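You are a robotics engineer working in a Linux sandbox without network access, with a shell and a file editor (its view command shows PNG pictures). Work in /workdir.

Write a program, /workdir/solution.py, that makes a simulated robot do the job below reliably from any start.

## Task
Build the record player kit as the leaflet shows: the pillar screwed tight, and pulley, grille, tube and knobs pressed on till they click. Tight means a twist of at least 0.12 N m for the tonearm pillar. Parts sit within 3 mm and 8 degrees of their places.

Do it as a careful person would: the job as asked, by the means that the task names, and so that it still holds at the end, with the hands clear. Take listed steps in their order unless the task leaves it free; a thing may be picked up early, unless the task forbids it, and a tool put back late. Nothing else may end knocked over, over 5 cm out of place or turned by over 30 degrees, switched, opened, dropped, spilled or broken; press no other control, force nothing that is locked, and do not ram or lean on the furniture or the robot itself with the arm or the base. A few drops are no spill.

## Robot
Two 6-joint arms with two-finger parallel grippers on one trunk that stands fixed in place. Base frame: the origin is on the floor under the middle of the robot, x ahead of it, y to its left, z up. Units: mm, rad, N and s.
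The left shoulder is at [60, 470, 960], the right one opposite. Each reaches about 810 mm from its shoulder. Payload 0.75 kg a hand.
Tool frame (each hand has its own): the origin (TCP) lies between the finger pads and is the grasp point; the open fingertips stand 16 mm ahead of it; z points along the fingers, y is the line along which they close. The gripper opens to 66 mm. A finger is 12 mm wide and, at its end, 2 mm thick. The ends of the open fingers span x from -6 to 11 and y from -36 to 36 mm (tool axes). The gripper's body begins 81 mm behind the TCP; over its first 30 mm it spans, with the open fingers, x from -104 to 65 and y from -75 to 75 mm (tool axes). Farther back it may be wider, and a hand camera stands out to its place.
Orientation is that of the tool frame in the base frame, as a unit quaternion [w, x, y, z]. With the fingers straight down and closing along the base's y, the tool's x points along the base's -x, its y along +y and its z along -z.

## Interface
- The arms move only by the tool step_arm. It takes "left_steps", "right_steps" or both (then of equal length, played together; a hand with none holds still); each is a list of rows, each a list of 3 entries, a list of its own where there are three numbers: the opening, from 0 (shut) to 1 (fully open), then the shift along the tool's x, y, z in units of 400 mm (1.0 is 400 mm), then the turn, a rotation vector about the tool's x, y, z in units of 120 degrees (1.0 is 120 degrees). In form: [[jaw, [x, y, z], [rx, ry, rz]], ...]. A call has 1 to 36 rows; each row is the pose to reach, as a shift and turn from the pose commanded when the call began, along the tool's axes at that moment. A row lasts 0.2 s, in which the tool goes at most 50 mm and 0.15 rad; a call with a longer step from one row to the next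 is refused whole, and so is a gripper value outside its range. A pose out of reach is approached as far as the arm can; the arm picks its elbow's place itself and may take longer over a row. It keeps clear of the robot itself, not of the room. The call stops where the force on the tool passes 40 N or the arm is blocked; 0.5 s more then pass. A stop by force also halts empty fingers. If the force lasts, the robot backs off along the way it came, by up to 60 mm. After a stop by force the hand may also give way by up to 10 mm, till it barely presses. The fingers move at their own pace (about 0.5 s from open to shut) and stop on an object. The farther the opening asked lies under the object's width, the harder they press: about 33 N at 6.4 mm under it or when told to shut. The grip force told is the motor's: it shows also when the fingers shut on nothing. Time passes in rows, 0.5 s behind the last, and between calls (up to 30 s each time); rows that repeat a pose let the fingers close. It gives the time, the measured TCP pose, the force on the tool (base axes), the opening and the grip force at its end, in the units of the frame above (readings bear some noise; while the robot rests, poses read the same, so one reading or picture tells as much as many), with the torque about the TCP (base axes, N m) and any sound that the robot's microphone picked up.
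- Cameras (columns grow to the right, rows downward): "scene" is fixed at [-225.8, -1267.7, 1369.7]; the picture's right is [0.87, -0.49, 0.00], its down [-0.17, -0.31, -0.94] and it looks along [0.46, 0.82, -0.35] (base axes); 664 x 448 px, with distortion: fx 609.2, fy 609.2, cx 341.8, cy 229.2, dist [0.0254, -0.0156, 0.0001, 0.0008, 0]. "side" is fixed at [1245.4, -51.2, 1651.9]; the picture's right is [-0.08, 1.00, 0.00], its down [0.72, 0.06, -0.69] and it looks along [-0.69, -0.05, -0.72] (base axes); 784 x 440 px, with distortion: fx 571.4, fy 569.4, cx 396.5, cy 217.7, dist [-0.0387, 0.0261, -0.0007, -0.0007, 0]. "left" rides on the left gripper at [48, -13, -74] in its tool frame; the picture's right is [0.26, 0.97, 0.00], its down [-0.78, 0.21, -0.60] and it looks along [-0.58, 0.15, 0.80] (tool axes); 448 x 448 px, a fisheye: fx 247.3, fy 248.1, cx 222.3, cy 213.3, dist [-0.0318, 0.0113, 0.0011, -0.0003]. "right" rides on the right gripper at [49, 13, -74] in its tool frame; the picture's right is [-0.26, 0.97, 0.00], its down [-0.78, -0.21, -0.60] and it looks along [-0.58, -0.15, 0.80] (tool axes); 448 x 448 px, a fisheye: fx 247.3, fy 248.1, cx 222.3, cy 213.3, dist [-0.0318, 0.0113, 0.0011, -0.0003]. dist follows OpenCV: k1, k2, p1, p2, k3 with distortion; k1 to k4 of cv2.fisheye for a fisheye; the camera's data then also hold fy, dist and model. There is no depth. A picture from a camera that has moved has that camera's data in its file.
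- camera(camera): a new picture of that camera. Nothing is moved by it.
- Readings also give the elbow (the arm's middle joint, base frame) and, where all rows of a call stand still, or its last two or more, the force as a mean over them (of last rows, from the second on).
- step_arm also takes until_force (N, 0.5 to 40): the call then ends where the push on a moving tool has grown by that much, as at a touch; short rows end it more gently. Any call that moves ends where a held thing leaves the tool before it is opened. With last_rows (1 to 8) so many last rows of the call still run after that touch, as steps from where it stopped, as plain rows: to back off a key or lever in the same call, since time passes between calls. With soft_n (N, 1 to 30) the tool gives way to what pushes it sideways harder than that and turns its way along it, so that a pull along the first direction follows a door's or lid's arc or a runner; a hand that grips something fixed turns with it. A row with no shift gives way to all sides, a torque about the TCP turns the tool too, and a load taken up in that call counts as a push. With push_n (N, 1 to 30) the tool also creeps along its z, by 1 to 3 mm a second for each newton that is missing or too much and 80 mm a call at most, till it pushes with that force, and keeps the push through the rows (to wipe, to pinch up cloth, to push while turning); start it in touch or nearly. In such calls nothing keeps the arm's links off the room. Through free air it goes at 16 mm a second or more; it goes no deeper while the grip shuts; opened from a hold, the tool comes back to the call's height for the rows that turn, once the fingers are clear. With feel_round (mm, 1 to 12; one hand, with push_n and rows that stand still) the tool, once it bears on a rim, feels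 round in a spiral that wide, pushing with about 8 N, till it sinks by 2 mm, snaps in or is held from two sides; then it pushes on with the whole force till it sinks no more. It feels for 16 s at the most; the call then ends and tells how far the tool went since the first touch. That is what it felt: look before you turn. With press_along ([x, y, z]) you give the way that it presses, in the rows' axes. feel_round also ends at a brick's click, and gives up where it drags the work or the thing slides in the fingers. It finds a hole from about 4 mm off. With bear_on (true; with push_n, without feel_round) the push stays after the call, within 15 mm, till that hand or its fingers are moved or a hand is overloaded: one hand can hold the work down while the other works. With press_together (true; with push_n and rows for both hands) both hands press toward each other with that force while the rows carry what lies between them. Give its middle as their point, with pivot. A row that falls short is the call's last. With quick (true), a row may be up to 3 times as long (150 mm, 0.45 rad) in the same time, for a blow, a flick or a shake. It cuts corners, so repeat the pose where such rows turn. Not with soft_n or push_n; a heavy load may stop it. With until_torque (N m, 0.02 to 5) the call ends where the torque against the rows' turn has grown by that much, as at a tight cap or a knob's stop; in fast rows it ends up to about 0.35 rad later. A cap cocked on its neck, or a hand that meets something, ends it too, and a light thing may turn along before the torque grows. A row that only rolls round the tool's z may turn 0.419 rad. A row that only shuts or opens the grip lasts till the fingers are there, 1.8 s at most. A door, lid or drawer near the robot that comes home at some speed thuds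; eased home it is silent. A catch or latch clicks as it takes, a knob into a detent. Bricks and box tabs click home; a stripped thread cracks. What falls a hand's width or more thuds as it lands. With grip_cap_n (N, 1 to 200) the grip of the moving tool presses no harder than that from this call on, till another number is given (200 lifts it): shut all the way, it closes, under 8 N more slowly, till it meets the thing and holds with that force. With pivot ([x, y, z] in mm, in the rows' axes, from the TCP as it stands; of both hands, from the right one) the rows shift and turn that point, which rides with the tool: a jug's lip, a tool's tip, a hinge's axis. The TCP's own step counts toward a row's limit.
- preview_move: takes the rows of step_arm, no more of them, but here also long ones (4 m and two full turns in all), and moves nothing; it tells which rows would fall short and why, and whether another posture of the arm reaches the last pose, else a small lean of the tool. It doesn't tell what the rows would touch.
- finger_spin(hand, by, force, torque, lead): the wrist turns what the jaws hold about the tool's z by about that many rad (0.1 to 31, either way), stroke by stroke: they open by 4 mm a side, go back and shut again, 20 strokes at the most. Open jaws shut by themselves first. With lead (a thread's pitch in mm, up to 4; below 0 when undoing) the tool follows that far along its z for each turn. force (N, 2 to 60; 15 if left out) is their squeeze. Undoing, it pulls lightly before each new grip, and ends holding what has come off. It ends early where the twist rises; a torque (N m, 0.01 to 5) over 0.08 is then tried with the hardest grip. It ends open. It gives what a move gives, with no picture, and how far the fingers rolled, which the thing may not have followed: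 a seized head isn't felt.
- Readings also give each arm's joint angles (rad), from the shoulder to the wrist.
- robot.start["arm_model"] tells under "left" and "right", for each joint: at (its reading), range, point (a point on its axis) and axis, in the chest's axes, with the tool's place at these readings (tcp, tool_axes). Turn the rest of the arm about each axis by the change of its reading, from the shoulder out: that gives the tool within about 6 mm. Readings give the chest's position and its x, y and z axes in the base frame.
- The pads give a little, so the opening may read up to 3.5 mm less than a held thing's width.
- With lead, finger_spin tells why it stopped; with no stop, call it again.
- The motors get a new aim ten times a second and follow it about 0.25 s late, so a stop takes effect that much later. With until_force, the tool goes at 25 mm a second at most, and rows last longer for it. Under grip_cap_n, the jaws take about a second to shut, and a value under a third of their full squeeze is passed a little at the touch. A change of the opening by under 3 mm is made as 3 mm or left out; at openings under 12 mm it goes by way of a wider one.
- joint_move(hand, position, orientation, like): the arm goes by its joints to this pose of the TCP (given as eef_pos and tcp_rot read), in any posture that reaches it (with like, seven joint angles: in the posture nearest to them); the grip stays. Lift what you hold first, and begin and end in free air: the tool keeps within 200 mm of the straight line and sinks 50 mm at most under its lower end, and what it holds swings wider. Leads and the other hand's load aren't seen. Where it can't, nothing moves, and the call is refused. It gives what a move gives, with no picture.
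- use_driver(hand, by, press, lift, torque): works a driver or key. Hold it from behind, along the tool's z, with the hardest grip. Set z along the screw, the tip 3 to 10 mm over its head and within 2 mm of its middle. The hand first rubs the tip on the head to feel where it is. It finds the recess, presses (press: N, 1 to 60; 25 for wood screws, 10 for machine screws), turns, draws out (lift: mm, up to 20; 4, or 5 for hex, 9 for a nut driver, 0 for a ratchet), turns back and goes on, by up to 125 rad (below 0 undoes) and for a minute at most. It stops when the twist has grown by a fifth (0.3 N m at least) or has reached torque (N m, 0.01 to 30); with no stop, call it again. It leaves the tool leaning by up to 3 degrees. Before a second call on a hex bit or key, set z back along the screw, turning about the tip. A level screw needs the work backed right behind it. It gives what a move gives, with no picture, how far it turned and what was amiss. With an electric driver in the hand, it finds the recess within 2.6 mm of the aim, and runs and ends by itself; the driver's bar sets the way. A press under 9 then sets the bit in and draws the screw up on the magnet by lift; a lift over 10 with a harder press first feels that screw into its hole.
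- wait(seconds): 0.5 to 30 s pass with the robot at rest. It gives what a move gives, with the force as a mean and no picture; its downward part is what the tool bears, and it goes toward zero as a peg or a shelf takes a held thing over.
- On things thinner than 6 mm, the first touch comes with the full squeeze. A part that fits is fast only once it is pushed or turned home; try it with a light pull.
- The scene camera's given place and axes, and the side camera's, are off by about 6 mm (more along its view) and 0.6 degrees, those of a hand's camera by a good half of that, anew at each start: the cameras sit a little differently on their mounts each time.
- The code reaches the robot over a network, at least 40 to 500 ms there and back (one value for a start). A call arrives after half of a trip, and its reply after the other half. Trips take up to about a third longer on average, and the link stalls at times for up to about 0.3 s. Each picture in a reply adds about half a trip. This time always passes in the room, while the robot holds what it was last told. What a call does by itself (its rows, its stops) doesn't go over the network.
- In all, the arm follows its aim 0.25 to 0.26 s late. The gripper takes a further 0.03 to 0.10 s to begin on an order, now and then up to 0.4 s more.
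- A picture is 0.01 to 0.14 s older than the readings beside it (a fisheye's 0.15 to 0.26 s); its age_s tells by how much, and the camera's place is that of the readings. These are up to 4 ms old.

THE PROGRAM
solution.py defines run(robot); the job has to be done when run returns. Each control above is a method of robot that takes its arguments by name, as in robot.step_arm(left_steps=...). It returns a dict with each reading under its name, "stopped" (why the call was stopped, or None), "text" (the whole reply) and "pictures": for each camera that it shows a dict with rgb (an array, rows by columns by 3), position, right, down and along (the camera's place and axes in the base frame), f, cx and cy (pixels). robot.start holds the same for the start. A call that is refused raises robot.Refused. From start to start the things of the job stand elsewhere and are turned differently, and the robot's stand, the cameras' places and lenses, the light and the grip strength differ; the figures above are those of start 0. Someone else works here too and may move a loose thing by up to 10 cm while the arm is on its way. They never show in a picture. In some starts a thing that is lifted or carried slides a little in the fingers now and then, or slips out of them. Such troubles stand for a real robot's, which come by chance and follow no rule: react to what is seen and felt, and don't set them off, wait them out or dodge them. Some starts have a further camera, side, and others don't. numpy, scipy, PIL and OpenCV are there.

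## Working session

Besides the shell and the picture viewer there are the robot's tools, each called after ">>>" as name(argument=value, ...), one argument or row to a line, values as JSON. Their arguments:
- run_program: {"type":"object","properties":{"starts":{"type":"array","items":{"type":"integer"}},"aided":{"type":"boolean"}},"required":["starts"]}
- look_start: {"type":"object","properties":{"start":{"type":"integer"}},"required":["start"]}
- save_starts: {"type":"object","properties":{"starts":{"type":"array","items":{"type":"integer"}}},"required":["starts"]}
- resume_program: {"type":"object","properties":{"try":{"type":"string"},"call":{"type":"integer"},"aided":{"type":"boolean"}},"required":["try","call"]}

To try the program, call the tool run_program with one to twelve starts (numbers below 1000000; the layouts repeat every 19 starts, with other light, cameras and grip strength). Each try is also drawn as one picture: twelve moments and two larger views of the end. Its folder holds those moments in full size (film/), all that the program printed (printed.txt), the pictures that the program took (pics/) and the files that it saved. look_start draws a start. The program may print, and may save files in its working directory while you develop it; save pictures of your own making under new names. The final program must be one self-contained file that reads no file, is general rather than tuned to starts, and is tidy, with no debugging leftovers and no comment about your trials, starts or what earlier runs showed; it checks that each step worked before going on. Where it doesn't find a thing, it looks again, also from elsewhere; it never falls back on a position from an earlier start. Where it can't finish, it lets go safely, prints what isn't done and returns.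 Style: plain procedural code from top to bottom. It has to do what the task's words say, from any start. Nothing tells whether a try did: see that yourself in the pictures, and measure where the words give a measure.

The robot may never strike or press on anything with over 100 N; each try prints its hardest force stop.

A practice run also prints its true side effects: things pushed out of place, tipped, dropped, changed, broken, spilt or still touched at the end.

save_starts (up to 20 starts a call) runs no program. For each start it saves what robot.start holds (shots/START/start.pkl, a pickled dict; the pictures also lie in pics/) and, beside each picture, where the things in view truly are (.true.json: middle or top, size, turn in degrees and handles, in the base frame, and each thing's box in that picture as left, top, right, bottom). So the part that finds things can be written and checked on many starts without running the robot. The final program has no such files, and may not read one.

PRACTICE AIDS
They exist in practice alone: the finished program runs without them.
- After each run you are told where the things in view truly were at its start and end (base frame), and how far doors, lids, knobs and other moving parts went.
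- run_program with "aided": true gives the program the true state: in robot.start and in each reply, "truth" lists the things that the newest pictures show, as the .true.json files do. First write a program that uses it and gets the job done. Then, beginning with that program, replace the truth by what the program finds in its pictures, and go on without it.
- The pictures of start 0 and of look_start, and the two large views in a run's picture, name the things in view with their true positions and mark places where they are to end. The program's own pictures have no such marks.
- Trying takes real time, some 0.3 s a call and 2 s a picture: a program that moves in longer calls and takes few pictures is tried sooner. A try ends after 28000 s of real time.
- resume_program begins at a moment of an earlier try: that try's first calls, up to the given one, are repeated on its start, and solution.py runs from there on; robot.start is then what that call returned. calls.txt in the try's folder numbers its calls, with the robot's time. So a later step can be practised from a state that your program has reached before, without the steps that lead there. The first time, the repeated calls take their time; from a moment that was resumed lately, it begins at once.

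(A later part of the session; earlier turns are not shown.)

```bash
cd /workdir && cat src/45_finding.py src/50_moving.py
```

```text
# ---------------------------------------------------------------- finding things

SURE = 0.45                               # a score at which a search needs to go no further
CLEAR = 0.3                               # a score below which a find needs a closer look
LIKELY = 0.15                             # a score below which a part counts as not seen
EXPECTED = 0.09                           # the same for a part at the place where it should be
PERCH = {"platter": 14, "tonearm": 8}     # how high these parts lie on their holders


def shape_of(name):
    return SHAPES[name.rstrip(" 12")]


def obstacles(cell, without=()):
    """The solids of all things whose poses are known."""
    return np.concatenate([NO_SOLIDS] + [placed(shape_of(name)["solids"], pose)
                                         for name, pose in cell["poses"].items() if name not in without])


def near(solids, place, distance):
    return solids[gaps(solids, place[None])[:, 0] < distance]


def middle(name, pose):
    hull = shape_of(name)["hull"]
    return transform(pose, (hull.min(0) + hull.max(0)) / 2)


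def radius_of(name):
    return length(shape_of(name)["hull"] - middle(name, HERE)).max()


def set_down(name, poses, place, floor):
    """These poses of a part, shifted so that it lies on a floor at a place."""
    lowest = transform(poses, shape_of(name)["hull"])[..., 2].min(-1)
    return make_pose(None, np.c_[(place - middle(name, poses))[:, :2], floor - lowest]) @ poses


def flipped(name, pose):
    """The pose of a part that is turned end for end about the middle of its body."""
    body = shape_of(name)["solids"]["frame"][0]
    return pose @ body @ FLIP @ inverse(body)


def floor_at(cell, places):
    """The height of the table, tray, plinth or platter under a place or an array of them."""
    floors = np.full(np.shape(places)[:-1], TABLE)
    for name in {*TRAYS, "plinth", "platter"} & cell["poses"].keys():
        body = placed(SHAPES[name]["solids"][:1], cell["poses"][name])
        height = body["frame"][0, 2, 3]
        over = gaps(body, np.reshape(places, (-1, 3)) * [1, 1, 0] + height * UP).reshape(floors.shape) < 0
        floors = np.maximum(floors, over * (height + body["half"][0, 2]))
    return floors


def over_table(cell, places, margin):
    """Which places lie within the table's ends."""
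    return np.abs(places[..., 1] - np.mean([cell["poses"][tray][1, 3] for tray in TRAYS])) < 600 - margin


def best_views(views, place, radius, count, blockers=NO_SOLIDS):
    """The views that show a place best, from different sides."""
    ring = place + radius * level(np.arange(8) * np.pi / 4)
    sights = np.array([view["pose"][:3, 3] for view in views]) - place
    worth = np.array([sample(view["free"], project(view, np.vstack([ring, place]))).mean() ** 3 for view in views])
    worth *= np.minimum(unit(sights)[:, 2], 0.8) ** 2 / length(sights) / (1 + hidden(blockers, place + sights, place + 0 * sights))
    chosen = []
    while len(chosen) < count and worth.max() > 0.0004:
        chosen.append(worth.argmax())
        worth *= np.minimum(length(unit(sights) - unit(sights[chosen[-1]])) / 0.5, 1)
    return [views[index] for index in chosen]


def resting_poses(name, place, floor, tilts):
    """The ways in which a part may lie at a place with these tilts."""
    step = min(0.3, 7 / radius_of(name))
    poses = []
    for tilt in tilts:
        yaws = spaced(0, 2 * np.pi, step / max(np.sin(tilt), 0.01) if KIT[name]["round"] else step)
        poses += [turn("z", yaws) @ turn("y", tilt) @ turn("z", spin) for spin in KIT[name]["spins"][:None if tilt else 1]]
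    return set_down(name, np.concatenate(poses), place, floor)


def gliding(name, pose, tilt, height):
    """The information in a pose that is free to glide and swivel, and known so well in tilt and height."""
    lever = np.eye(6)
    lever[3:, :3] = np.cross(middle(name, HERE), np.eye(3))
    lever = np.kron(np.eye(2), pose[:3, :3]) @ lever
    return lever.T @ stiffness([tilt, tilt, 0.3], [8, 8, height]) @ lever


def likely_places(cell, name, views):
    """Where the views show the part's main finish and some edges, off the things that are known, and how strongly."""
    body = shape_of(name)["solids"][0]
    finish = body["finish"]
    known = [transform(pose, shape_of(other)["hull"][::2]) for other, pose in cell["poses"].items()
             if other != name and other in (*KIT, "leaflet")]
    field = FIELD + np.maximum(floor_at(cell, FIELD) - TABLE - TRAY_HEIGHT, 0)[..., None] * UP
    alike, busy, total = np.zeros((3,) + field.shape[:2], np.float32)
    for view in views:
        unknown = view["free"].copy()
        for hull in known:
            if transform(inverse(view["pose"]), hull)[:, 2].min() > 0:
                cv2.fillConvexPoly(unknown, cv2.convexHull(project(view, hull).astype(np.int32)), 0)
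        pixels, sight = project(view, field), view["pose"][:3, 3] - field
        weight = sample(cv2.erode(unknown, np.ones((5, 5))), pixels) * (150 * sight[..., 2] / dot(sight, sight)) ** 3
        contrast = cv2.morphologyEx(view["rgb"], cv2.MORPH_GRADIENT, np.ones((5, 5)))
        alike += weight * likeness(sample(view["rgb"], pixels), finish, 1 if finish in (METAL, CREAM) else 0)
        busy += weight * np.clip(sample(contrast, pixels).max(-1) / 0.15 - 0.4, 0, 1)
        total += weight
    heat = np.prod([cv2.GaussianBlur(layer / (total + 0.05), (0, 0), max(1.8, body["half"].max() / 10)) for layer in (alike, busy)], 0)
    beside_furniture = gaps(obstacles(cell, KIT), FIELD.reshape(-1, 3)).min(0).reshape(heat.shape) < 7
    heat *= over_table(cell, FIELD, 15) / (1 + beside_furniture)
    others = obstacles(cell, (name, *TRAYS, "plinth"))
    while heat.max() > 0.02:
        place = field.reshape(-1, 3)[heat.argmax()]
        taken = len(near(others, place, 2)) > 0
        if not taken:
            yield place, heat.max()
        heat[length(field - place) < (10 if taken else max(26, body["half"].max()))] = 0


def judge(cell, name, views, pose):
    """How well the views bear out a part at a pose. It must not float, run into other things, or borrow their outlines."""
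    shape, centre = shape_of(name), middle(name, pose)
    others, body = near(obstacles(cell, (name,)), centre, 150), shape["solids"][:1]
    core = transform(pose, 0.75 * shape["hull"][gaps(body, shape["hull"])[0] < 0.1] + 0.25 * body["frame"][0, :3, 3])
    room = np.minimum(gaps(others, core).min(0, initial=9), core[:, 2] + 2 - TABLE)
    lookalikes = others[(others["finish"] == PAPER) | (others["finish"] == GREY) & (others["half"][:, 0] < 50) & (pose[2, 2] < 0.97)]
    borrowed = np.mean([hidden(lookalikes, core + 50 * unit(core - view["pose"][:3, 3]), core) for view in views])
    floating = transform(pose, shape["hull"])[:, 2].min() - floor_at(cell, centre) - PERCH.get(name, 0)
    natural = abs(floating) < 2 and np.abs(np.arccos(np.clip(pose[2, 2], -1, 1)) - KIT[name]["tilts"]).min() < 0.06
    return (agreement(views, shape, pose, others) * np.clip(1 - 4 * np.mean(room < 0) - 0.8 * borrowed, 0, 1)
            * np.interp(floating + PERCH.get(name, 0) / 2, [-12, -7, 14, 28], [0, 1, 1, 0]) * (1 if natural else 0.85))


def best_of(cell, name, views, poses):
    return max(((judge(cell, name, views, pose), pose) for pose in poses), key=lambda found: found[0])


def right_way_round(name, views, pose, blockers):
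    """A part's pose or its reverse. The two ends of the hub and of the pillar differ only in the lengths of their pins."""
    shape, ways = shape_of(name), (pose, flipped(name, pose))
    if name in ("hub", "pillar"):
        heights = shape["edges"]["point"][:, 2]
        tips = dict(shape, edges=shape["edges"][(heights < heights.min() + 3) | (heights > heights.max() - 3.5)])
        print("   ends", name, [(round(way[2, 2], 1), round(agreement(views, tips, way, blockers), 2)) for way in ways])
        return max(ways, key=lambda way: agreement(views, tips, way, blockers) * (1 + 0.12 * way[2, 2]))
    return ways[bool(KIT[name]["reversible"] and pose[2, 2] < 0)]


def find_at(cell, name, views, place):
    """The best pose of a part near a place, with its score. It may rest on the floor or lean on something."""
    shape, radius, kit = shape_of(name), radius_of(name), KIT[name]
    others, floor = near(obstacles(cell, (name,)), place, radius + 80), floor_at(cell, place)
    views = best_views(views, place, radius, 4, others)
    if not views:
        return 0.0, None
    span, grain = (20, 2) if radius < 30 else (30, 2) if radius < 50 else (110, 3)
    guesses = search(views[:3], shape, resting_poses(name, place, floor + PERCH.get(name, 0), kit["tilts"]), span, grain, 3)
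    poses = [refine(views, shape, guess, gliding(name, guess, 0.005, 0.1), others, (6, 4, 2, 1.5))[0] for guess in guesses]
    score, pose = best_of(cell, name, views, poses)
    guesses = [pose]
    if score < SURE:
        leaning = np.radians([22, 50, 76, 104, 130][:3 if kit["reversible"] else 5] if kit["round"] else [-18, 18])
        place, span = (place, span) if span < 50 else (middle(name, pose), 40)
        guesses += [search(views[:3], shape, resting_poses(name, place, floor + rise, tilts), span, grain, 1)[0]
                    for rise, tilts in ((1, leaning), (1 if name in PERCH else 11, kit["tilts"]))]
    poses = [pose] + [refine(views, shape, guess, stiffness(0.3, 8), others, (6, 4, 3, 2, 1.5))[0] for guess in guesses]
    return best_of(cell, name, views, poses + [flipped(name, pose) for pose in poses if kit["round"] and not kit["reversible"]])


def polish(cell, name, views, pose):
    """Jog a fit that may have caught on a shadow or a highlight. Gives the best score and pose."""
    shape, centre = shape_of(name), shift(*middle(name, HERE))
    others = near(obstacles(cell, (name,)), middle(name, pose), 150)
    sizes = np.abs(shape["hull"] - centre[:3, 3]).max(0)
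    spread = np.r_[np.minimum(7 / np.maximum(np.roll(sizes, 1), np.roll(sizes, 2)), 0.3), 2.5, 2.5, 2.5]
    score = judge(cell, name, views, pose)
    for _ in range(16):
        guess = pose @ centre @ from_twist(cell["dice"].normal(0, spread)) @ inverse(centre)
        score, pose = best_of(cell, name, views, [pose, refine(views, shape, guess, stiffness(0.3, 8), others, (6, 4, 3, 2, 1.5))[0]])
    return score, right_way_round(name, views, pose, others)


def find(cell, name, views):
    """The best pose of a part anywhere in the views, with its score."""
    best, enough = (0.0, None), 0.0
    for place, heat in itertools.islice(likely_places(cell, name, views), 10):
        if best[0] > SURE or heat < enough:
            break
        found = find_at(cell, name, views, place)
        if found[0] > best[0]:
            best, enough = found, 1.8 * found[0] * heat
    return best


def find_furniture(cell, name, views, place):
    """The pose of a tray or of the leaflet, which stands level somewhere round a place."""
    shape = SHAPES[name]
    poses = shift(*place) @ turn("z", np.arange(-0.4, 0.41, 0.04))
    guess = search(best_views(views, np.array(place), 120, 6), shape, poses, 180, 6, 1)[0]
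    return refine(views, shape, guess, stiffness([1e-4, 1e-4, 0.1], [10, 10, 0.01]), obstacles(cell, (name,)), (8, 5, 3, 2))[0]


# ---------------------------------------------------------------- moving and looking

OVERHEAD = TABLE + 105    # no loose thing stands as high as this


def clearance(solids, tools, points, enough):
    """How near the points of each tool pose come to the solids, up to a distance that is enough."""
    cloud = transform(tools, points).reshape(-1, 3)
    least = np.full(len(cloud), float(enough))
    extents = dot(np.abs(solids["frame"][:, :3, :3]), solids["half"][:, None]) + enough
    lows, highs = solids["frame"][:, :3, 3] - extents, solids["frame"][:, :3, 3] + extents
    x, y, z = cloud.T.copy()
    for index in np.flatnonzero(np.all((lows < cloud.max(0, initial=-1e9)) & (highs > cloud.min(0, initial=1e9)), 1)):
        low, high = lows[index], highs[index]
        close = np.flatnonzero((z < high[2]) & (x > low[0]) & (x < high[0]) & (y > low[1]) & (y < high[1]))
        least[close] = np.minimum(least[close], gaps(solids[index:index + 1], cloud[close])[0])
    return least.reshape(len(tools), len(points)).min(1)


def carried_points(arm):
    """Points of the hand and of the part in it."""
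    held = [transform(arm["held pose"], shape_of(arm["held"])["hull"])] if arm["held"] else []
    return np.vstack([hand_points(max(arm["jaw"], arm["width"])), *held])


def swing(cell, hand, joints):
    """Go through free air to these joints, in an arch that is high enough."""
    arm = cell[hand]
    share = np.linspace(0, 1, 41)[:, None]
    rise = np.clip(np.sin(np.pi * share) * 1.4, 0, 1)
    onward = (1 - np.cos(np.pi * np.clip(1.3 * share - 0.15, 0, 1))) / 2
    points, solids = carried_points(arm), obstacles(cell)
    for lift in (0, 0.05, 0.1, 0.16, 0.24, 0.35):
        path = arm["joints"] + onward * (joints - arm["joints"]) + rise * lift * np.array([0, -1, 0, 0, 0.6, 0])
        tools = tool_at(arm, path)
        room = np.minimum(clearance(solids, tools, points, 30), transform(tools, points)[..., 2].min(1) - TABLE - 30)
        if np.all(room >= np.minimum(np.where(share[:, 0] < 0.5, room[0], room[-1]) - 2 + 25 * rise[:, 0] ** 2, 25)):
            break
    play(cell, hand, aims_along(arm, paced(path, 30 if arm["held"] else 45), afresh=True))
    if arm["astray"]:
        jump(cell, hand, joints)


def park(cell, hand):
    if not cell[hand]["parked"]:
        swing(cell, hand, park_joints(cell[hand]))
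    cell[hand]["parked"] = True


def travel(cell, hand, joints):
    """Go to these joints, with the other arm out of the way."""
    park(cell, OTHER[hand])
    cell[hand]["parked"] = False
    swing(cell, hand, joints)


def hold_still(cell, hand, rows, **options):
    play(cell, hand, [cell[hand]["aim"]] * rows, **options)


def look(cell, hand):
    """A new view from a hand's camera, taken once the arm is at rest."""
    arm = cell[hand]
    for _ in range(4):
        before = arm["read"]
        hold_still(cell, hand, 1)
        if length(arm["read"][:3, 3] - before[:3, 3]) < 1:
            break
    view = make_view(arm, cell["robot"].camera(camera=hand)["pictures"][hand])
    cell["views"] = cell["views"][-60:] + [view]
    return view


def viewpoints(cell, hand, places, distances):
    """Joints from which the camera may look at some places, the lines of sight, and which of these are free."""
    arm, count = cell[hand], 2500
    draw = cell["dice"].uniform
    tools = tool_pose(np.zeros(3), draw(-np.pi, np.pi, count), draw(0, 0.85, count), draw(-np.pi, np.pi, count))
    target = arm["mount"][:3, 3] + draw(*distances, (count, 1)) * [-0.25, 0, 0.97]
    tools[:, :3, 3] = cell["dice"].choice(places, count) - dot(tools[:, :3, :3], target[:, None])
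    joints, points = joints_for(arm, tools), hand_points(JAW_OPEN)
    good = within_limits(joints) & (joints[:, 2] > 0.5) & (transform(tools, points)[..., 2].min(1) > OVERHEAD)
    good[good] = clearance(obstacles(cell), tools[good], points, 30) > 25
    cameras = tools[good] @ arm["mount"]
    pixels = lens(arm["open view"], transform(inverse(cameras), places))
    return joints[good], cameras[:, None, :3, 3] - places, sample(cv2.erode(arm["open view"]["free"], np.ones((41, 41)), borderValue=0), pixels)


def visit(cell, hand, stations):
    """Look from each of these sets of joints, the nearest first, with the fingers open."""
    arm, stations = cell[hand], list(stations)
    arm["jaw"] = JAW_OPEN
    while stations:
        travel(cell, hand, stations.pop(np.argmin([length((joints - arm["joints"]) * [2, 2, 1, 1, 1, 1]) for joints in stations])))
        yield look(cell, hand)


def look_over(cell, hand, places, count, steepness=2.0):
    """Views that together show these places closely, from above and from several sides."""
    joints, sights, free = viewpoints(cell, hand, places, (170, 300))
    sides = np.maximum(unit(sights) @ unit(level(np.arange(4) * np.pi / 2) + steepness * UP).T, 0) ** 8
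    worth = sides * (free * (200 / length(sights)) ** 2)[..., None]
    chosen = []
    for _ in range(min(count, len(joints))):
        way = length(joints[:, None] - np.vstack([cell[hand]["joints"], joints[chosen]])).min(1)
        gain = (np.sqrt(worth + worth[chosen].sum(0)) - np.sqrt(worth[chosen].sum(0))).sum((1, 2))
        chosen.append((gain / (10 + way)).argmax())
    return list(visit(cell, hand, joints[chosen]))


def calibrate(cell, hand):
    """Find the plinth, look at it in very different postures, and solve for the arm's errors."""
    arm = cell[hand]
    side = np.sign(arm["shoulder"][1, 3])
    for x, y, spin in ((480, 110, 0.0), (430, 50, 0.6), (510, 200, -0.6), (380, 160, 0.0)):
        arm["open view"] = next(visit(cell, hand, [joints_for(arm, tool_pose([x, y * side, 1040], -0.7 * side, 0.35, spin))]))
        if learn_from(cell, arm["open view"]):
            break
    else:
        return False
    joints = viewpoints(cell, hand, transform(cell["poses"]["plinth"], 40 * level(np.arange(6.0))), (200, 320))[0]
    joints, chosen = joints[np.abs(joints[:, 5]) < 2], [arm["joints"]]
    for _ in range(6):
        chosen.append(joints[length((joints[:, None] - np.array(chosen)) * [2, 1, 1, 1, 2, 0.6]).min(1).argmax()])
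    for view in visit(cell, hand, chosen[1:]):
        learn_from(cell, view)
    steady = np.median([view["rgb"] for view in cell["views"] if view["hand"] == hand], 0)
    fingers = dict(view, rgb=steady, pose=HERE, free=np.ones_like(view["free"]))
    arm["fingertips"] = refine([fingers], fingertip_shape(), inverse(arm["mount"]), stiffness(0.004, 3), reaches=(10, 6, 3, 2, 1.5))[0]
    solve_calibration(cell)
    return True


def reachable_field(cell, hand):
    """Places all over the part of the table that a hand can work on."""
    places = FIELD[::8, ::8].reshape(-1, 3)
    return places[length(places - cell[hand]["shoulder"][:3, 3]) < 790]


def survey(cell):
    """Calibrate both arms, look over the table, and find everything on it. Tells whether the plinth was found."""
    poses = cell["poses"]
    for hand, side in zip(HANDS, (1, -1)):
        if not calibrate(cell, hand):
            return False
        places, tray = reachable_field(cell, hand), hand + " tray"
        places = places[(places[:, 0] > 320) & (gaps(obstacles(cell, ("left tray",)), places).min(0) > 0)]
        for view in look_over(cell, hand, places, 5):
            learn_from(cell, view)
        poses[tray] = find_furniture(cell, tray, cell["views"], (550, poses["plinth"][1, 3] + 310 * side, TABLE + TRAY_HEIGHT))
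        poses["leaflet"] = find_furniture(cell, "leaflet", cell["views"], (730, poses["plinth"][1, 3], TABLE))
        for view in look_over(cell, hand, places[gaps(placed(SHAPES[tray]["solids"], poses[tray]), places)[0] < 70], 9):
            learn_from(cell, view)
    for name in ("left tray", "right tray", "leaflet"):
        poses[name] = find_furniture(cell, name, cell["views"], poses[name][:3, 3])
    find_parts(cell, KIT, cell["views"])
    return True


def examine(cell, name, pose):
    """Look closely at what seems to be a part, and note its pose if it is one."""
    place = middle(name, pose)
    sides = transform(make_pose(pose[:3, :3]), RING) if name in ("hub", "pillar") else RING + 1.2 * UP
    views = best_views(cell["views"], place, radius_of(name), 2) + look_over(cell, nearest_hand(cell, place), place + 25 * RING, 3, sides)
    poses = [pose, find_at(cell, name, views, place)[1]]
    score, pose = polish(cell, name, views, best_of(cell, name, views, [pose for pose in poses if pose is not None])[1])
    if score > LIKELY:
        cell["poses"][name] = pose
    return score


def spot(cell, name):
    """Note where the latest views show a part, if they do."""
    score, pose = find(cell, name, cell["views"])
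    if score > CLEAR and name not in ("hub", "pillar", "tonearm"):
        cell["poses"][name] = right_way_round(name, [], pose, NO_SOLIDS)
    elif score > EXPECTED:
        return score, examine(cell, name, pose)
    return score, 0
```

```bash
cd /workdir && cat src/60_planning.py src/90_run.py dev/tail_a.py dev/hooks.py dev/pre.py
```

```text
# ---------------------------------------------------------------- planning grasps

PINCH_DEPTHS = {7: 0, 11.5: 0.15, 14: 0.7, 15.5: 2}     # tool z at which a part may be pinched, and how poor that is
SPARE = 9.0                                              # by how much the fingers open beyond a part's width
STANDOFF = 45.0                                          # how far the tool stands back before it reaches for a part
REGRASP = 2.5                                            # what it costs to put a part down and take it anew
TOP_HEAVY = ("hub", "rest", "pillar", "cartridge", "tube") # parts that don't stand upright on the table


def spins_of(name, seated=False):
    """The turns about its own axis that make no difference to a part."""
    count = 24 if KIT[name]["round"] or (seated and name == "platter") else 1 if name == "tonearm" else 2
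    return turn("z", np.arange(count) * 2 * np.pi / count)


def levelled(name, pose):
    """The same pose of a round part, spun so that its y is level."""
    return pose @ turn("z", heading(pose[2, :2])) if KIT[name]["round"] else pose


def holds_of(name):
    """The ways to hold a part: the tool's poses in its frame, the widths, and how poor each way is."""
    pitches, solids, found = turn("y", np.pi - np.radians(np.arange(-180, 180, 7.5))), shape_of(name)["solids"], []
    for (frame, width), (depth, cost) in itertools.product(KIT[name]["grips"], PINCH_DEPTHS.items()):
        holds = frame @ pitches @ shift(-0.5 if name == "pillar" else -PINCH[0], 0, -depth)
        if name == "platter":
            holds = holds[(holds[:, 2, 2] < -0.75) & (depth < 13)]
        else:
            holds = holds[clearance(solids, holds, hand_points(width + 2), 1) > 0]
        cost += 0.1 * (frame is not KIT[name]["grips"][0][0]) + 1.5 * (width < 10)
        found += [(hold, width, cost) for hold in holds]
    return map(np.array, zip(*found))


def awkwardness(cell, hand, tools, widths, without):
    """How awkward each tool pose is with the fingers round a width; infinite where it is out of reach or blocked.
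    The open fingers may rest on the floor."""
    arm, solids = cell[hand], obstacles(cell, without)
    floors, costs = solids["half"][:, 0] == 150, np.full(tools.shape[:-2], np.inf)
    for width in np.unique(widths):
        good = (tools[..., 2, 2] < -0.45) & (widths == width)
        for back in (0, STANDOFF):
            good[good] = within_limits(joints_for(arm, tools[good] @ shift(0, 0, -back)))
        poses, joints = tools[good], joints_for(arm, tools[good])
        spread, tips = hand_points(min(width + SPARE, JAW_OPEN)), finger_sections(np.array([15.9, 8]), width).reshape(-1, 3)
        spread_height, tip_height, body_height = (
            np.minimum(clearance(solids[floors], poses, points, 12), transform(poses, points)[..., 2].min(1) - TABLE)
            for points in (spread[spread[:, 2] > 0], tips, spread[spread[:, 2] < -35]))
        room = np.minimum.reduce([clearance(solids[~floors], poses, np.vstack([spread, tips]), 6), body_height - 4,
                                  clearance(solids[~floors], poses, spread[spread[:, 2] < -60], 14) - 8])
        costs[good] = (np.where((room > -1) & (tip_height > -0.3), 3 * (1 - room / 6) ** 2, np.inf)
                       + 0.3 * np.maximum(1.5 - spread_height, 0) + np.arccos(-poses[:, 2, 2].clip(-1, 1)) ** 2
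                       + 2 * np.maximum(0.6 - joints[:, 2], 0) + np.maximum(0.6 - joints[:, 4], 0) + 0.005 * joints[:, 5] ** 4
                       + 6 * np.maximum(joints[:, 1] - 1.1, 0))
    return costs


def grasp_costs(cell, hand, name, pose, holds, widths):
    """The tool poses that take a part in each hold, by hold and spin, and their costs."""
    tools = levelled(name, pose) @ spins_of(name) @ holds[:, None]
    return tools, awkwardness(cell, hand, tools, widths[:, None], (name,))


def seat_of(cell, name):
    return cell["poses"][KIT[name]["parent"]] @ KIT[name]["seat"]


def seating_costs(cell, hand, name, holds, widths):
    """The tool poses that seat a part in each hold, by hold and spin, and their costs. The camera should look
    along the way in, and the part may be let go before the last bit of that way."""
    seat, kit = seat_of(cell, name), KIT[name]
    seats, outward = seat @ spins_of(name, seated=True), seat[:3, 2]
    tools = (np.vstack([seats, flipped(name, seats)]) if kit["reversible"] else seats) @ holds[:, None]
    stations = [min(kit["depth"] - 6.5, 7)] if outward[2] > 0.5 else [0, 25, 50]
    costs = np.max([awkwardness(cell, hand, offset(tools, gap * outward), widths[:, None], (name,)) for gap in stations], 0)
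    slant = np.arccos(unit(tools[..., :3, :3] @ cell[hand]["mount"][:3, 3]) @ outward)
    return tools, costs + (2 if outward[2] > 0.5 else 0.3) * np.maximum(slant - 0.6, 0) ** 2


def staging_poses(cell, hands, name):
    """Poses in which a part may be put down on a free patch of the table, well within the reach of these hands."""
    places = FIELD[::4, ::4].reshape(-1, 3)
    away = np.max([length((places - cell[hand]["shoulder"][:3, 3])[:, :2]) for hand in hands], 0)
    on_top = np.abs(places[:, 1] - cell["poses"]["leaflet"][1, 3]) < 470
    worth = np.minimum(gaps(obstacles(cell, (name,)), places).min(0), 110) - np.abs(away - 430) / 4 - np.maximum(away - 660, 0)
    tilts = [tilt for tilt in KIT[name]["tilts"] if tilt > 0 or name not in TOP_HEAVY]
    poses = [turn("z", yaw) @ turn("y", tilt) for tilt in tilts
             for yaw in spaced(0, 2 * np.pi, 0.8 if np.sin(tilt) > 0.1 or not KIT[name]["round"] else 7)]
    return set_down(name, np.array(poses), places[on_top][worth[on_top].argmax()], TABLE)


def plan_route(cell, name, holds, widths, poor):
    """For each hand the cost of getting a part from each hold to its seat, and the stops that may lie on the way.
    A stop is a pose on the table with the cost that is left from there."""
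    left = {hand: seating_costs(cell, hand, name, holds, widths)[1].min(1) for hand in HANDS}
    poses = np.vstack([staging_poses(cell, hands, name) for hands in (HANDS[:1], HANDS[1:], HANDS)])
    grasps = {hand: np.array([grasp_costs(cell, hand, name, pose, holds, widths)[1].min(1) for pose in poses]) for hand in HANDS}
    for _ in range(3):
        onward = REGRASP + np.min([grasps[hand] + poor + left[hand] for hand in HANDS], (0, 2))
        left = {hand: np.minimum(left[hand], (grasps[hand] + onward[:, None]).min(0)) for hand in HANDS}
    return left, list(zip(poses, onward))


def plan_pick(cell, name):
    """The best way to take a part from where it lies, or None if there is no way."""
    holds, widths, poor = holds_of(name)
    grasps = {hand: grasp_costs(cell, hand, name, cell["poses"][name], holds, widths) for hand in HANDS}
    left, stops = {hand: seating_costs(cell, hand, name, holds, widths)[1].min(1) for hand in HANDS}, []
    if min((grasps[hand][1].min(1) + poor + left[hand]).min() for hand in HANDS) > REGRASP + 1:
        left, stops = plan_route(cell, name, holds, widths, poor)
    costs = np.array([grasps[hand][1] + (poor + left[hand])[:, None] for hand in HANDS])
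    side, hold, spin = np.unravel_index(costs.argmin(), costs.shape)
    if np.isfinite(costs.min()):
        return {"hand": HANDS[side], "tool": grasps[HANDS[side]][0][hold, spin], "hold": holds[hold], "width": widths[hold],
                "stops": stops, "cost": costs.min(), "pick": grasps[HANDS[side]][1][hold, spin], "left": left[HANDS[side]][hold]}
    return None


def plan_put(cell, hand, stops):
    """The pose in which to leave the held part, and whether that is its seat or only a stop on the way."""
    arm = cell[hand]
    name, holds, widths = arm["held"], inverse(arm["held pose"])[None], np.array([arm["grip"]])
    ways = [seating_costs(cell, hand, name, holds, widths)]
    for pose, onward in stops:
        tools, costs = grasp_costs(cell, hand, name, pose, holds, widths)
        ways.append((tools, costs + onward))
    best = np.argmin([costs.min() for _, costs in ways])
    tools, costs = ways[best]
    return tools[0, costs.argmin()] @ arm["held pose"], best == 0


def plan_way(cell):
    """Places through which to slide the plinth, so that the hands reach the seats of their parts from above."""
    plinth = cell["poses"]["plinth"]
    rim = np.vstack([outline(150, 110, 16, 8)[0] - drop * UP for drop in (5, 20, 36)])
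    solids = obstacles(cell, ("plinth", *cell["fitted"]))
    seats = {"plinth": HERE}
    for name, kit in KIT.items():
        seats[name] = seats[kit["parent"]] @ kit["seat"]
    goals = FIELD[15:80:3, 90:210:4].reshape(-1, 3) * [1, 1, 0] - plinth[:3, 3] * [1, 1, 0]
    strain = length(goals) / 10
    for name in KIT:
        hand = "left" if name in cell["poses"] and cell["poses"][name][1, 3] > plinth[1, 3] else "right"
        away = length((goals + (plinth @ seats[name])[:3, 3] - cell[hand]["shoulder"][:3, 3])[:, :2])
        strain += np.maximum(away - 530, 0) ** 2 * (0.1 if name == "pillar" else 0.01)
    least = min(clearance(solids, plinth[None], rim, 14)[0] - 2, 12)
    for goal, bend in itertools.product(goals[np.argsort(strain)], (0, 0.5, -0.2)):
        corners = np.array([0 * UP, goal * [0.5, bend / 2, 0], goal * [1, bend, 0], goal])
        path = make_pose(None, np.linspace(corners[:-1], corners[1:], 7).reshape(-1, 3)) @ plinth
        if clearance(solids, path[-1:], rim, 14)[0] > 12 and clearance(solids, path, rim, 14).min() > least:
            return make_pose(None, corners[1:]) @ plinth
    return []


def plan_slide(cell):
    """The hand that slides the plinth, its tool's pose in the plinth's frame, and the plinth's poses on the way."""
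    stands = np.array([cell["poses"]["plinth"], *plan_way(cell)])
    motor, bush = in_hole("motor")[:3, 3], in_hole("bush")[:3, 3]
    leans, spins, rolls = np.reshape(np.meshgrid(np.arange(-0.8, 0.81, 0.1), [0, np.pi], np.arange(-0.24, 0.25, 0.06)), (3, -1))
    holds = tool_pose(0.47 * motor + 0.53 * bush - 4 * UP, heading(bush - motor) + np.pi / 2, leans, spins, rolls) @ shift(*-PINCH)
    costs = np.array([awkwardness(cell, hand, stands[:, None] @ holds, np.array([44]), ("plinth",)).mean(0) for hand in HANDS])
    side, hold = np.unravel_index((costs + 10 * rolls ** 2).argmin(), costs.shape)
    return HANDS[side], holds[hold], stands if np.isfinite(costs.min()) else stands[:1]


# ---------------------------------------------------------------- the job

def new_cell(robot):
    """All that the program knows, with both arms sent to their parking places."""
    cell = {"robot": robot, "poses": {"robot": HERE}, "fitted": {}, "clicks": 0, "fast": {}, "views": [], "sightings": [], "dice": np.random.default_rng(0),
            **{hand: new_arm(robot, hand) for hand in HANDS}}
    note_readings(cell, robot.start)
    for hand in HANDS:
        jump(cell, hand, park_joints(cell[hand]))
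    return cell


def run(robot):
    import sys;sys.path.insert(0,'/workdir/dev');import hooks
    G=globals();hooks.wrap(robot,G);cell=hooks.resume(robot,G);hooks.spies(G)
    if not cell.get('slid') and not cell['fitted']:
        slide_plinth(cell);cell['slid']=True;hooks.checkpoint(cell,'slid')
    exec(open('/workdir/dev/pre.py').read())
    for name in [n for n in KIT if n not in cell['fitted'] or not cell['fast'][n]][:int(open('/workdir/dev/count.txt').read())]:
        ok=install(cell,name);hooks.checkpoint(cell,name+' %s'%ok)
        if not ok: break
import pickle,numpy as np,time,os,glob,json
np.set_printoptions(precision=1,suppress=True,linewidth=220)
def pv(v):
    m=float(v['rgb'].max());return dict(v,rgb=(v['rgb']*(255/m)+.5).astype(np.uint8),scale=m/255)
def pack(cell,views=True):
    c={k:v for k,v in cell.items() if k not in('robot',)};c['reply']={'clock':cell['reply'].get('clock')}
    c['views']=[v.get('file') or pv(v) for v in cell['views']] if views else []
    for h in('left','right'):
        c[h]=dict(c[h])
        if 'open view' in c[h]: c[h]['open view']={k:v for k,v in c[h]['open view'].items() if k!='rgb'}
    return c
def unpack_view(v):
    if isinstance(v,str): v=dict(pickle.load(open(v,'rb'))['view'],file=v)
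    v['rgb']=v['rgb'].astype(np.float32)*np.float32(v['scale']);return v
def load(f):
    c=pickle.load(open(f,'rb'));c['views']=[unpack_view(v) for v in c['views']];return c
IDX='/workdir/dev/index.txt'
def key(c): return [*c['left']['read'][:3,3],*c['right']['read'][:3,3]]
S={'n':0,'truth':{},'t0':time.time()}
def checkpoint(cell,label):
    f=os.path.abspath('ck%d.pkl'%S['arm_n']);pickle.dump(pack(cell),open(f,'wb'))
    open(IDX,'a').write(json.dumps([f,S['arm_n'],key(cell)])+'\n');print('== %s: call %d, clock %.0f, cpu %.0f, real %.0f'%(label,S['arm_n'],cell['reply']['clock'],time.process_time(),time.time()-S['t0']))
def resume(robot,G):
    st=robot.start
    if st['clock']<1: return None
    k=np.r_[st['left_eef_pos'],st['right_eef_pos']];I=[json.loads(l) for l in open(IDX)];I=[i for i in I if os.path.exists(i[0])][::-1]
    f,n,kk=min(I,key=lambda i:round(np.abs(k-i[2]).sum(),1));print('resume',f,n,np.abs(k-kk).max().round(1));S['n']=S['arm_n']=n
    cell=load(f);cell['robot']=robot;cell.setdefault('fitted',{});cell.setdefault('clicks',0);cell.setdefault('fast',{n:True for n in cell['fitted']})
    if '/dev/cell' in f: cell['poses']=pickle.load(open(f.replace('/cell','/found'),'rb'))
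    for h in('left','right'): cell[h].setdefault('push',np.zeros(3))
    for v in cell['views']: G['place_view'](cell[v['hand']],v)
    G['note_readings'](cell,st);return cell
def wrap(robot,G):
    for m in('step_arm','joint_move','camera','finger_spin','wait','preview_move','use_driver'):
        def mk(m,f):
            def g(**k):
                S['n']+=1;r=f(**k)
                if m not in('camera','preview_move'): S['arm_n']=S['n']
                if m=='camera': S['truth']={**S['truth'],**{t['name']:t for t in r.get('truth',[])}}
                extra={a:b for a,b in r.items() if a not in('text','clock','pictures','truth') and not a.startswith(('left','right','chest','stops so')) and b}
                if extra or m=='finger_spin' or 'push_n' in k: print('  #%d'%S['n'],' | '.join(l for l in r['text'].split('\n') if not l.startswith(('left','right','chest','clock','stops so'))).replace('; the commanded pose is now the measured one','').replace('it sank and bears again, or is held from two sides','SANK').replace('tool went since the first touch','went').replace('stopped in row','row'))
                return r
            return g
        setattr(robot,m,mk(m,getattr(robot,m)))
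    look=G['look']
    def look2(cell,hand):
        v=look(cell,hand);f=os.path.abspath('v%d.pkl'%S['n']);c=pack(cell,False);c.pop('sightings');c.pop('truth',0)
        pickle.dump({'view':pv(v),'cell':c,'truth':S['truth']},open(f,'wb'));v['file']=f;return v
    G['look']=look2
def spy(G,name,fmt):
    f=G[name]
    def g(*a,**k):
        r=f(*a,**k);s=fmt(r,*a,**k)
        if s: print('  #%d %s %s'%(S['n'],name,s))
        return r
    G[name]=g
TN={'speaker':'small speaker','tonearm':'tonearm','motor':'small motor','tube':'amplifier tube'}
def truth_of(T,n):
    r=[t for t in T if (t['name']==TN[n] if n in TN else n.split()[0] in t['name'])];return r[-1] if r and 'knob' not in n else None
def true_miss(G,n):
    T=list(S['truth'].values());t,p=truth_of(T,n),truth_of(T,'plinth')
    if t and p: return 'TRUE %s tilt %s'%(G['transform'](G['inverse'](G['on_table'](*p['centre'][:2],np.radians(p['yaw']))),np.array(t['centre'])),t.get('tilt'))
def spies(G):
    tw=lambda p:G['to_twist'](p)*[57.3,57.3,57.3,1,1,1];tr=G['transform'];inv=G['inverse']
    spy(G,'reach_in',lambda r,c,h,g:'miss %s width %s'%(tr(inv(g)@c[h]['tool'],G['PINCH'])-G['PINCH'],c[h]['width']))
    spy(G,'plan_pick',lambda r,c,n:'%s %s w%d pitch %.0f cost %.1f+%.1f'%(n,r['hand'],r['width'],np.degrees(np.arccos(-r['hold'][2,2].clip(-1,1))),r['pick'],r['left']) if r else n+' NONE')
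    spy(G,'pick_up',lambda r,c,n,p:'' if r else 'FAILED')
    spy(G,'look_again',lambda r,c,ns,*a:str([(n,n in c['poses']) for n in ns]))
    spy(G,'inspect',lambda r,c,n:'%d views %.2f at %s err %s %s'%(*r,G['middle'](n,c['fitted'][n]),np.array(G['seat_error'](c,n))*[1,1,57.3],true_miss(G,n)) if n in c['fitted'] else 'NOT SEEN %s %s'%(r,true_miss(G,n)))
    spy(G,'track_plinth',lambda r,*a:'NONE' if r is None else '')
    f=G['sight_held']
    def sh(c,v):
        a=c[v['hand']];p=a['held pose'];r=f(c,v);print('  #%d held %d moved %s w %s tilt %.0f/%s'%(S['n'],r,tw(G['shift'](*-G['PINCH'])@a['held pose']@inv(p)@G['shift'](*G['PINCH']))[[1,3,5]],a['width'],np.degrees(np.arccos(min(1,(a['tool']@a['held pose'])[2,2]))),(truth_of(S['truth'].values(),a['held']) or {}).get('tilt')));return r
    G['sight_held']=sh
    pl=G['play']
    def play(c,h,aims,**k):
        a=c[h];a0,j0=a['aim'],a['joints'];r=pl(c,h,aims,**k)
        open('trace.txt','a').write('#%d %s n%d daim %s dq %s lead %s F %s w %s\n'%(S['n'],h[0],len(aims),(a['aim']-a0)*1e3,(a['joints']-j0)*1e3,(a['aim']-a['joints']-G['sag'](a,a['joints']))*1e3,c['reply'][h+'_ft_force'],a['width']))
        R=c['reply'];open('raw.txt','a').write(json.dumps([S['n'],h,a['held'],list(a['aim']),list(a['joints']),R[h+'_joint angles'],R[h+'_ft_force'],R[h+'_torque'],list(a['push'])])+'\n')
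        return r
    G['play']=play
```

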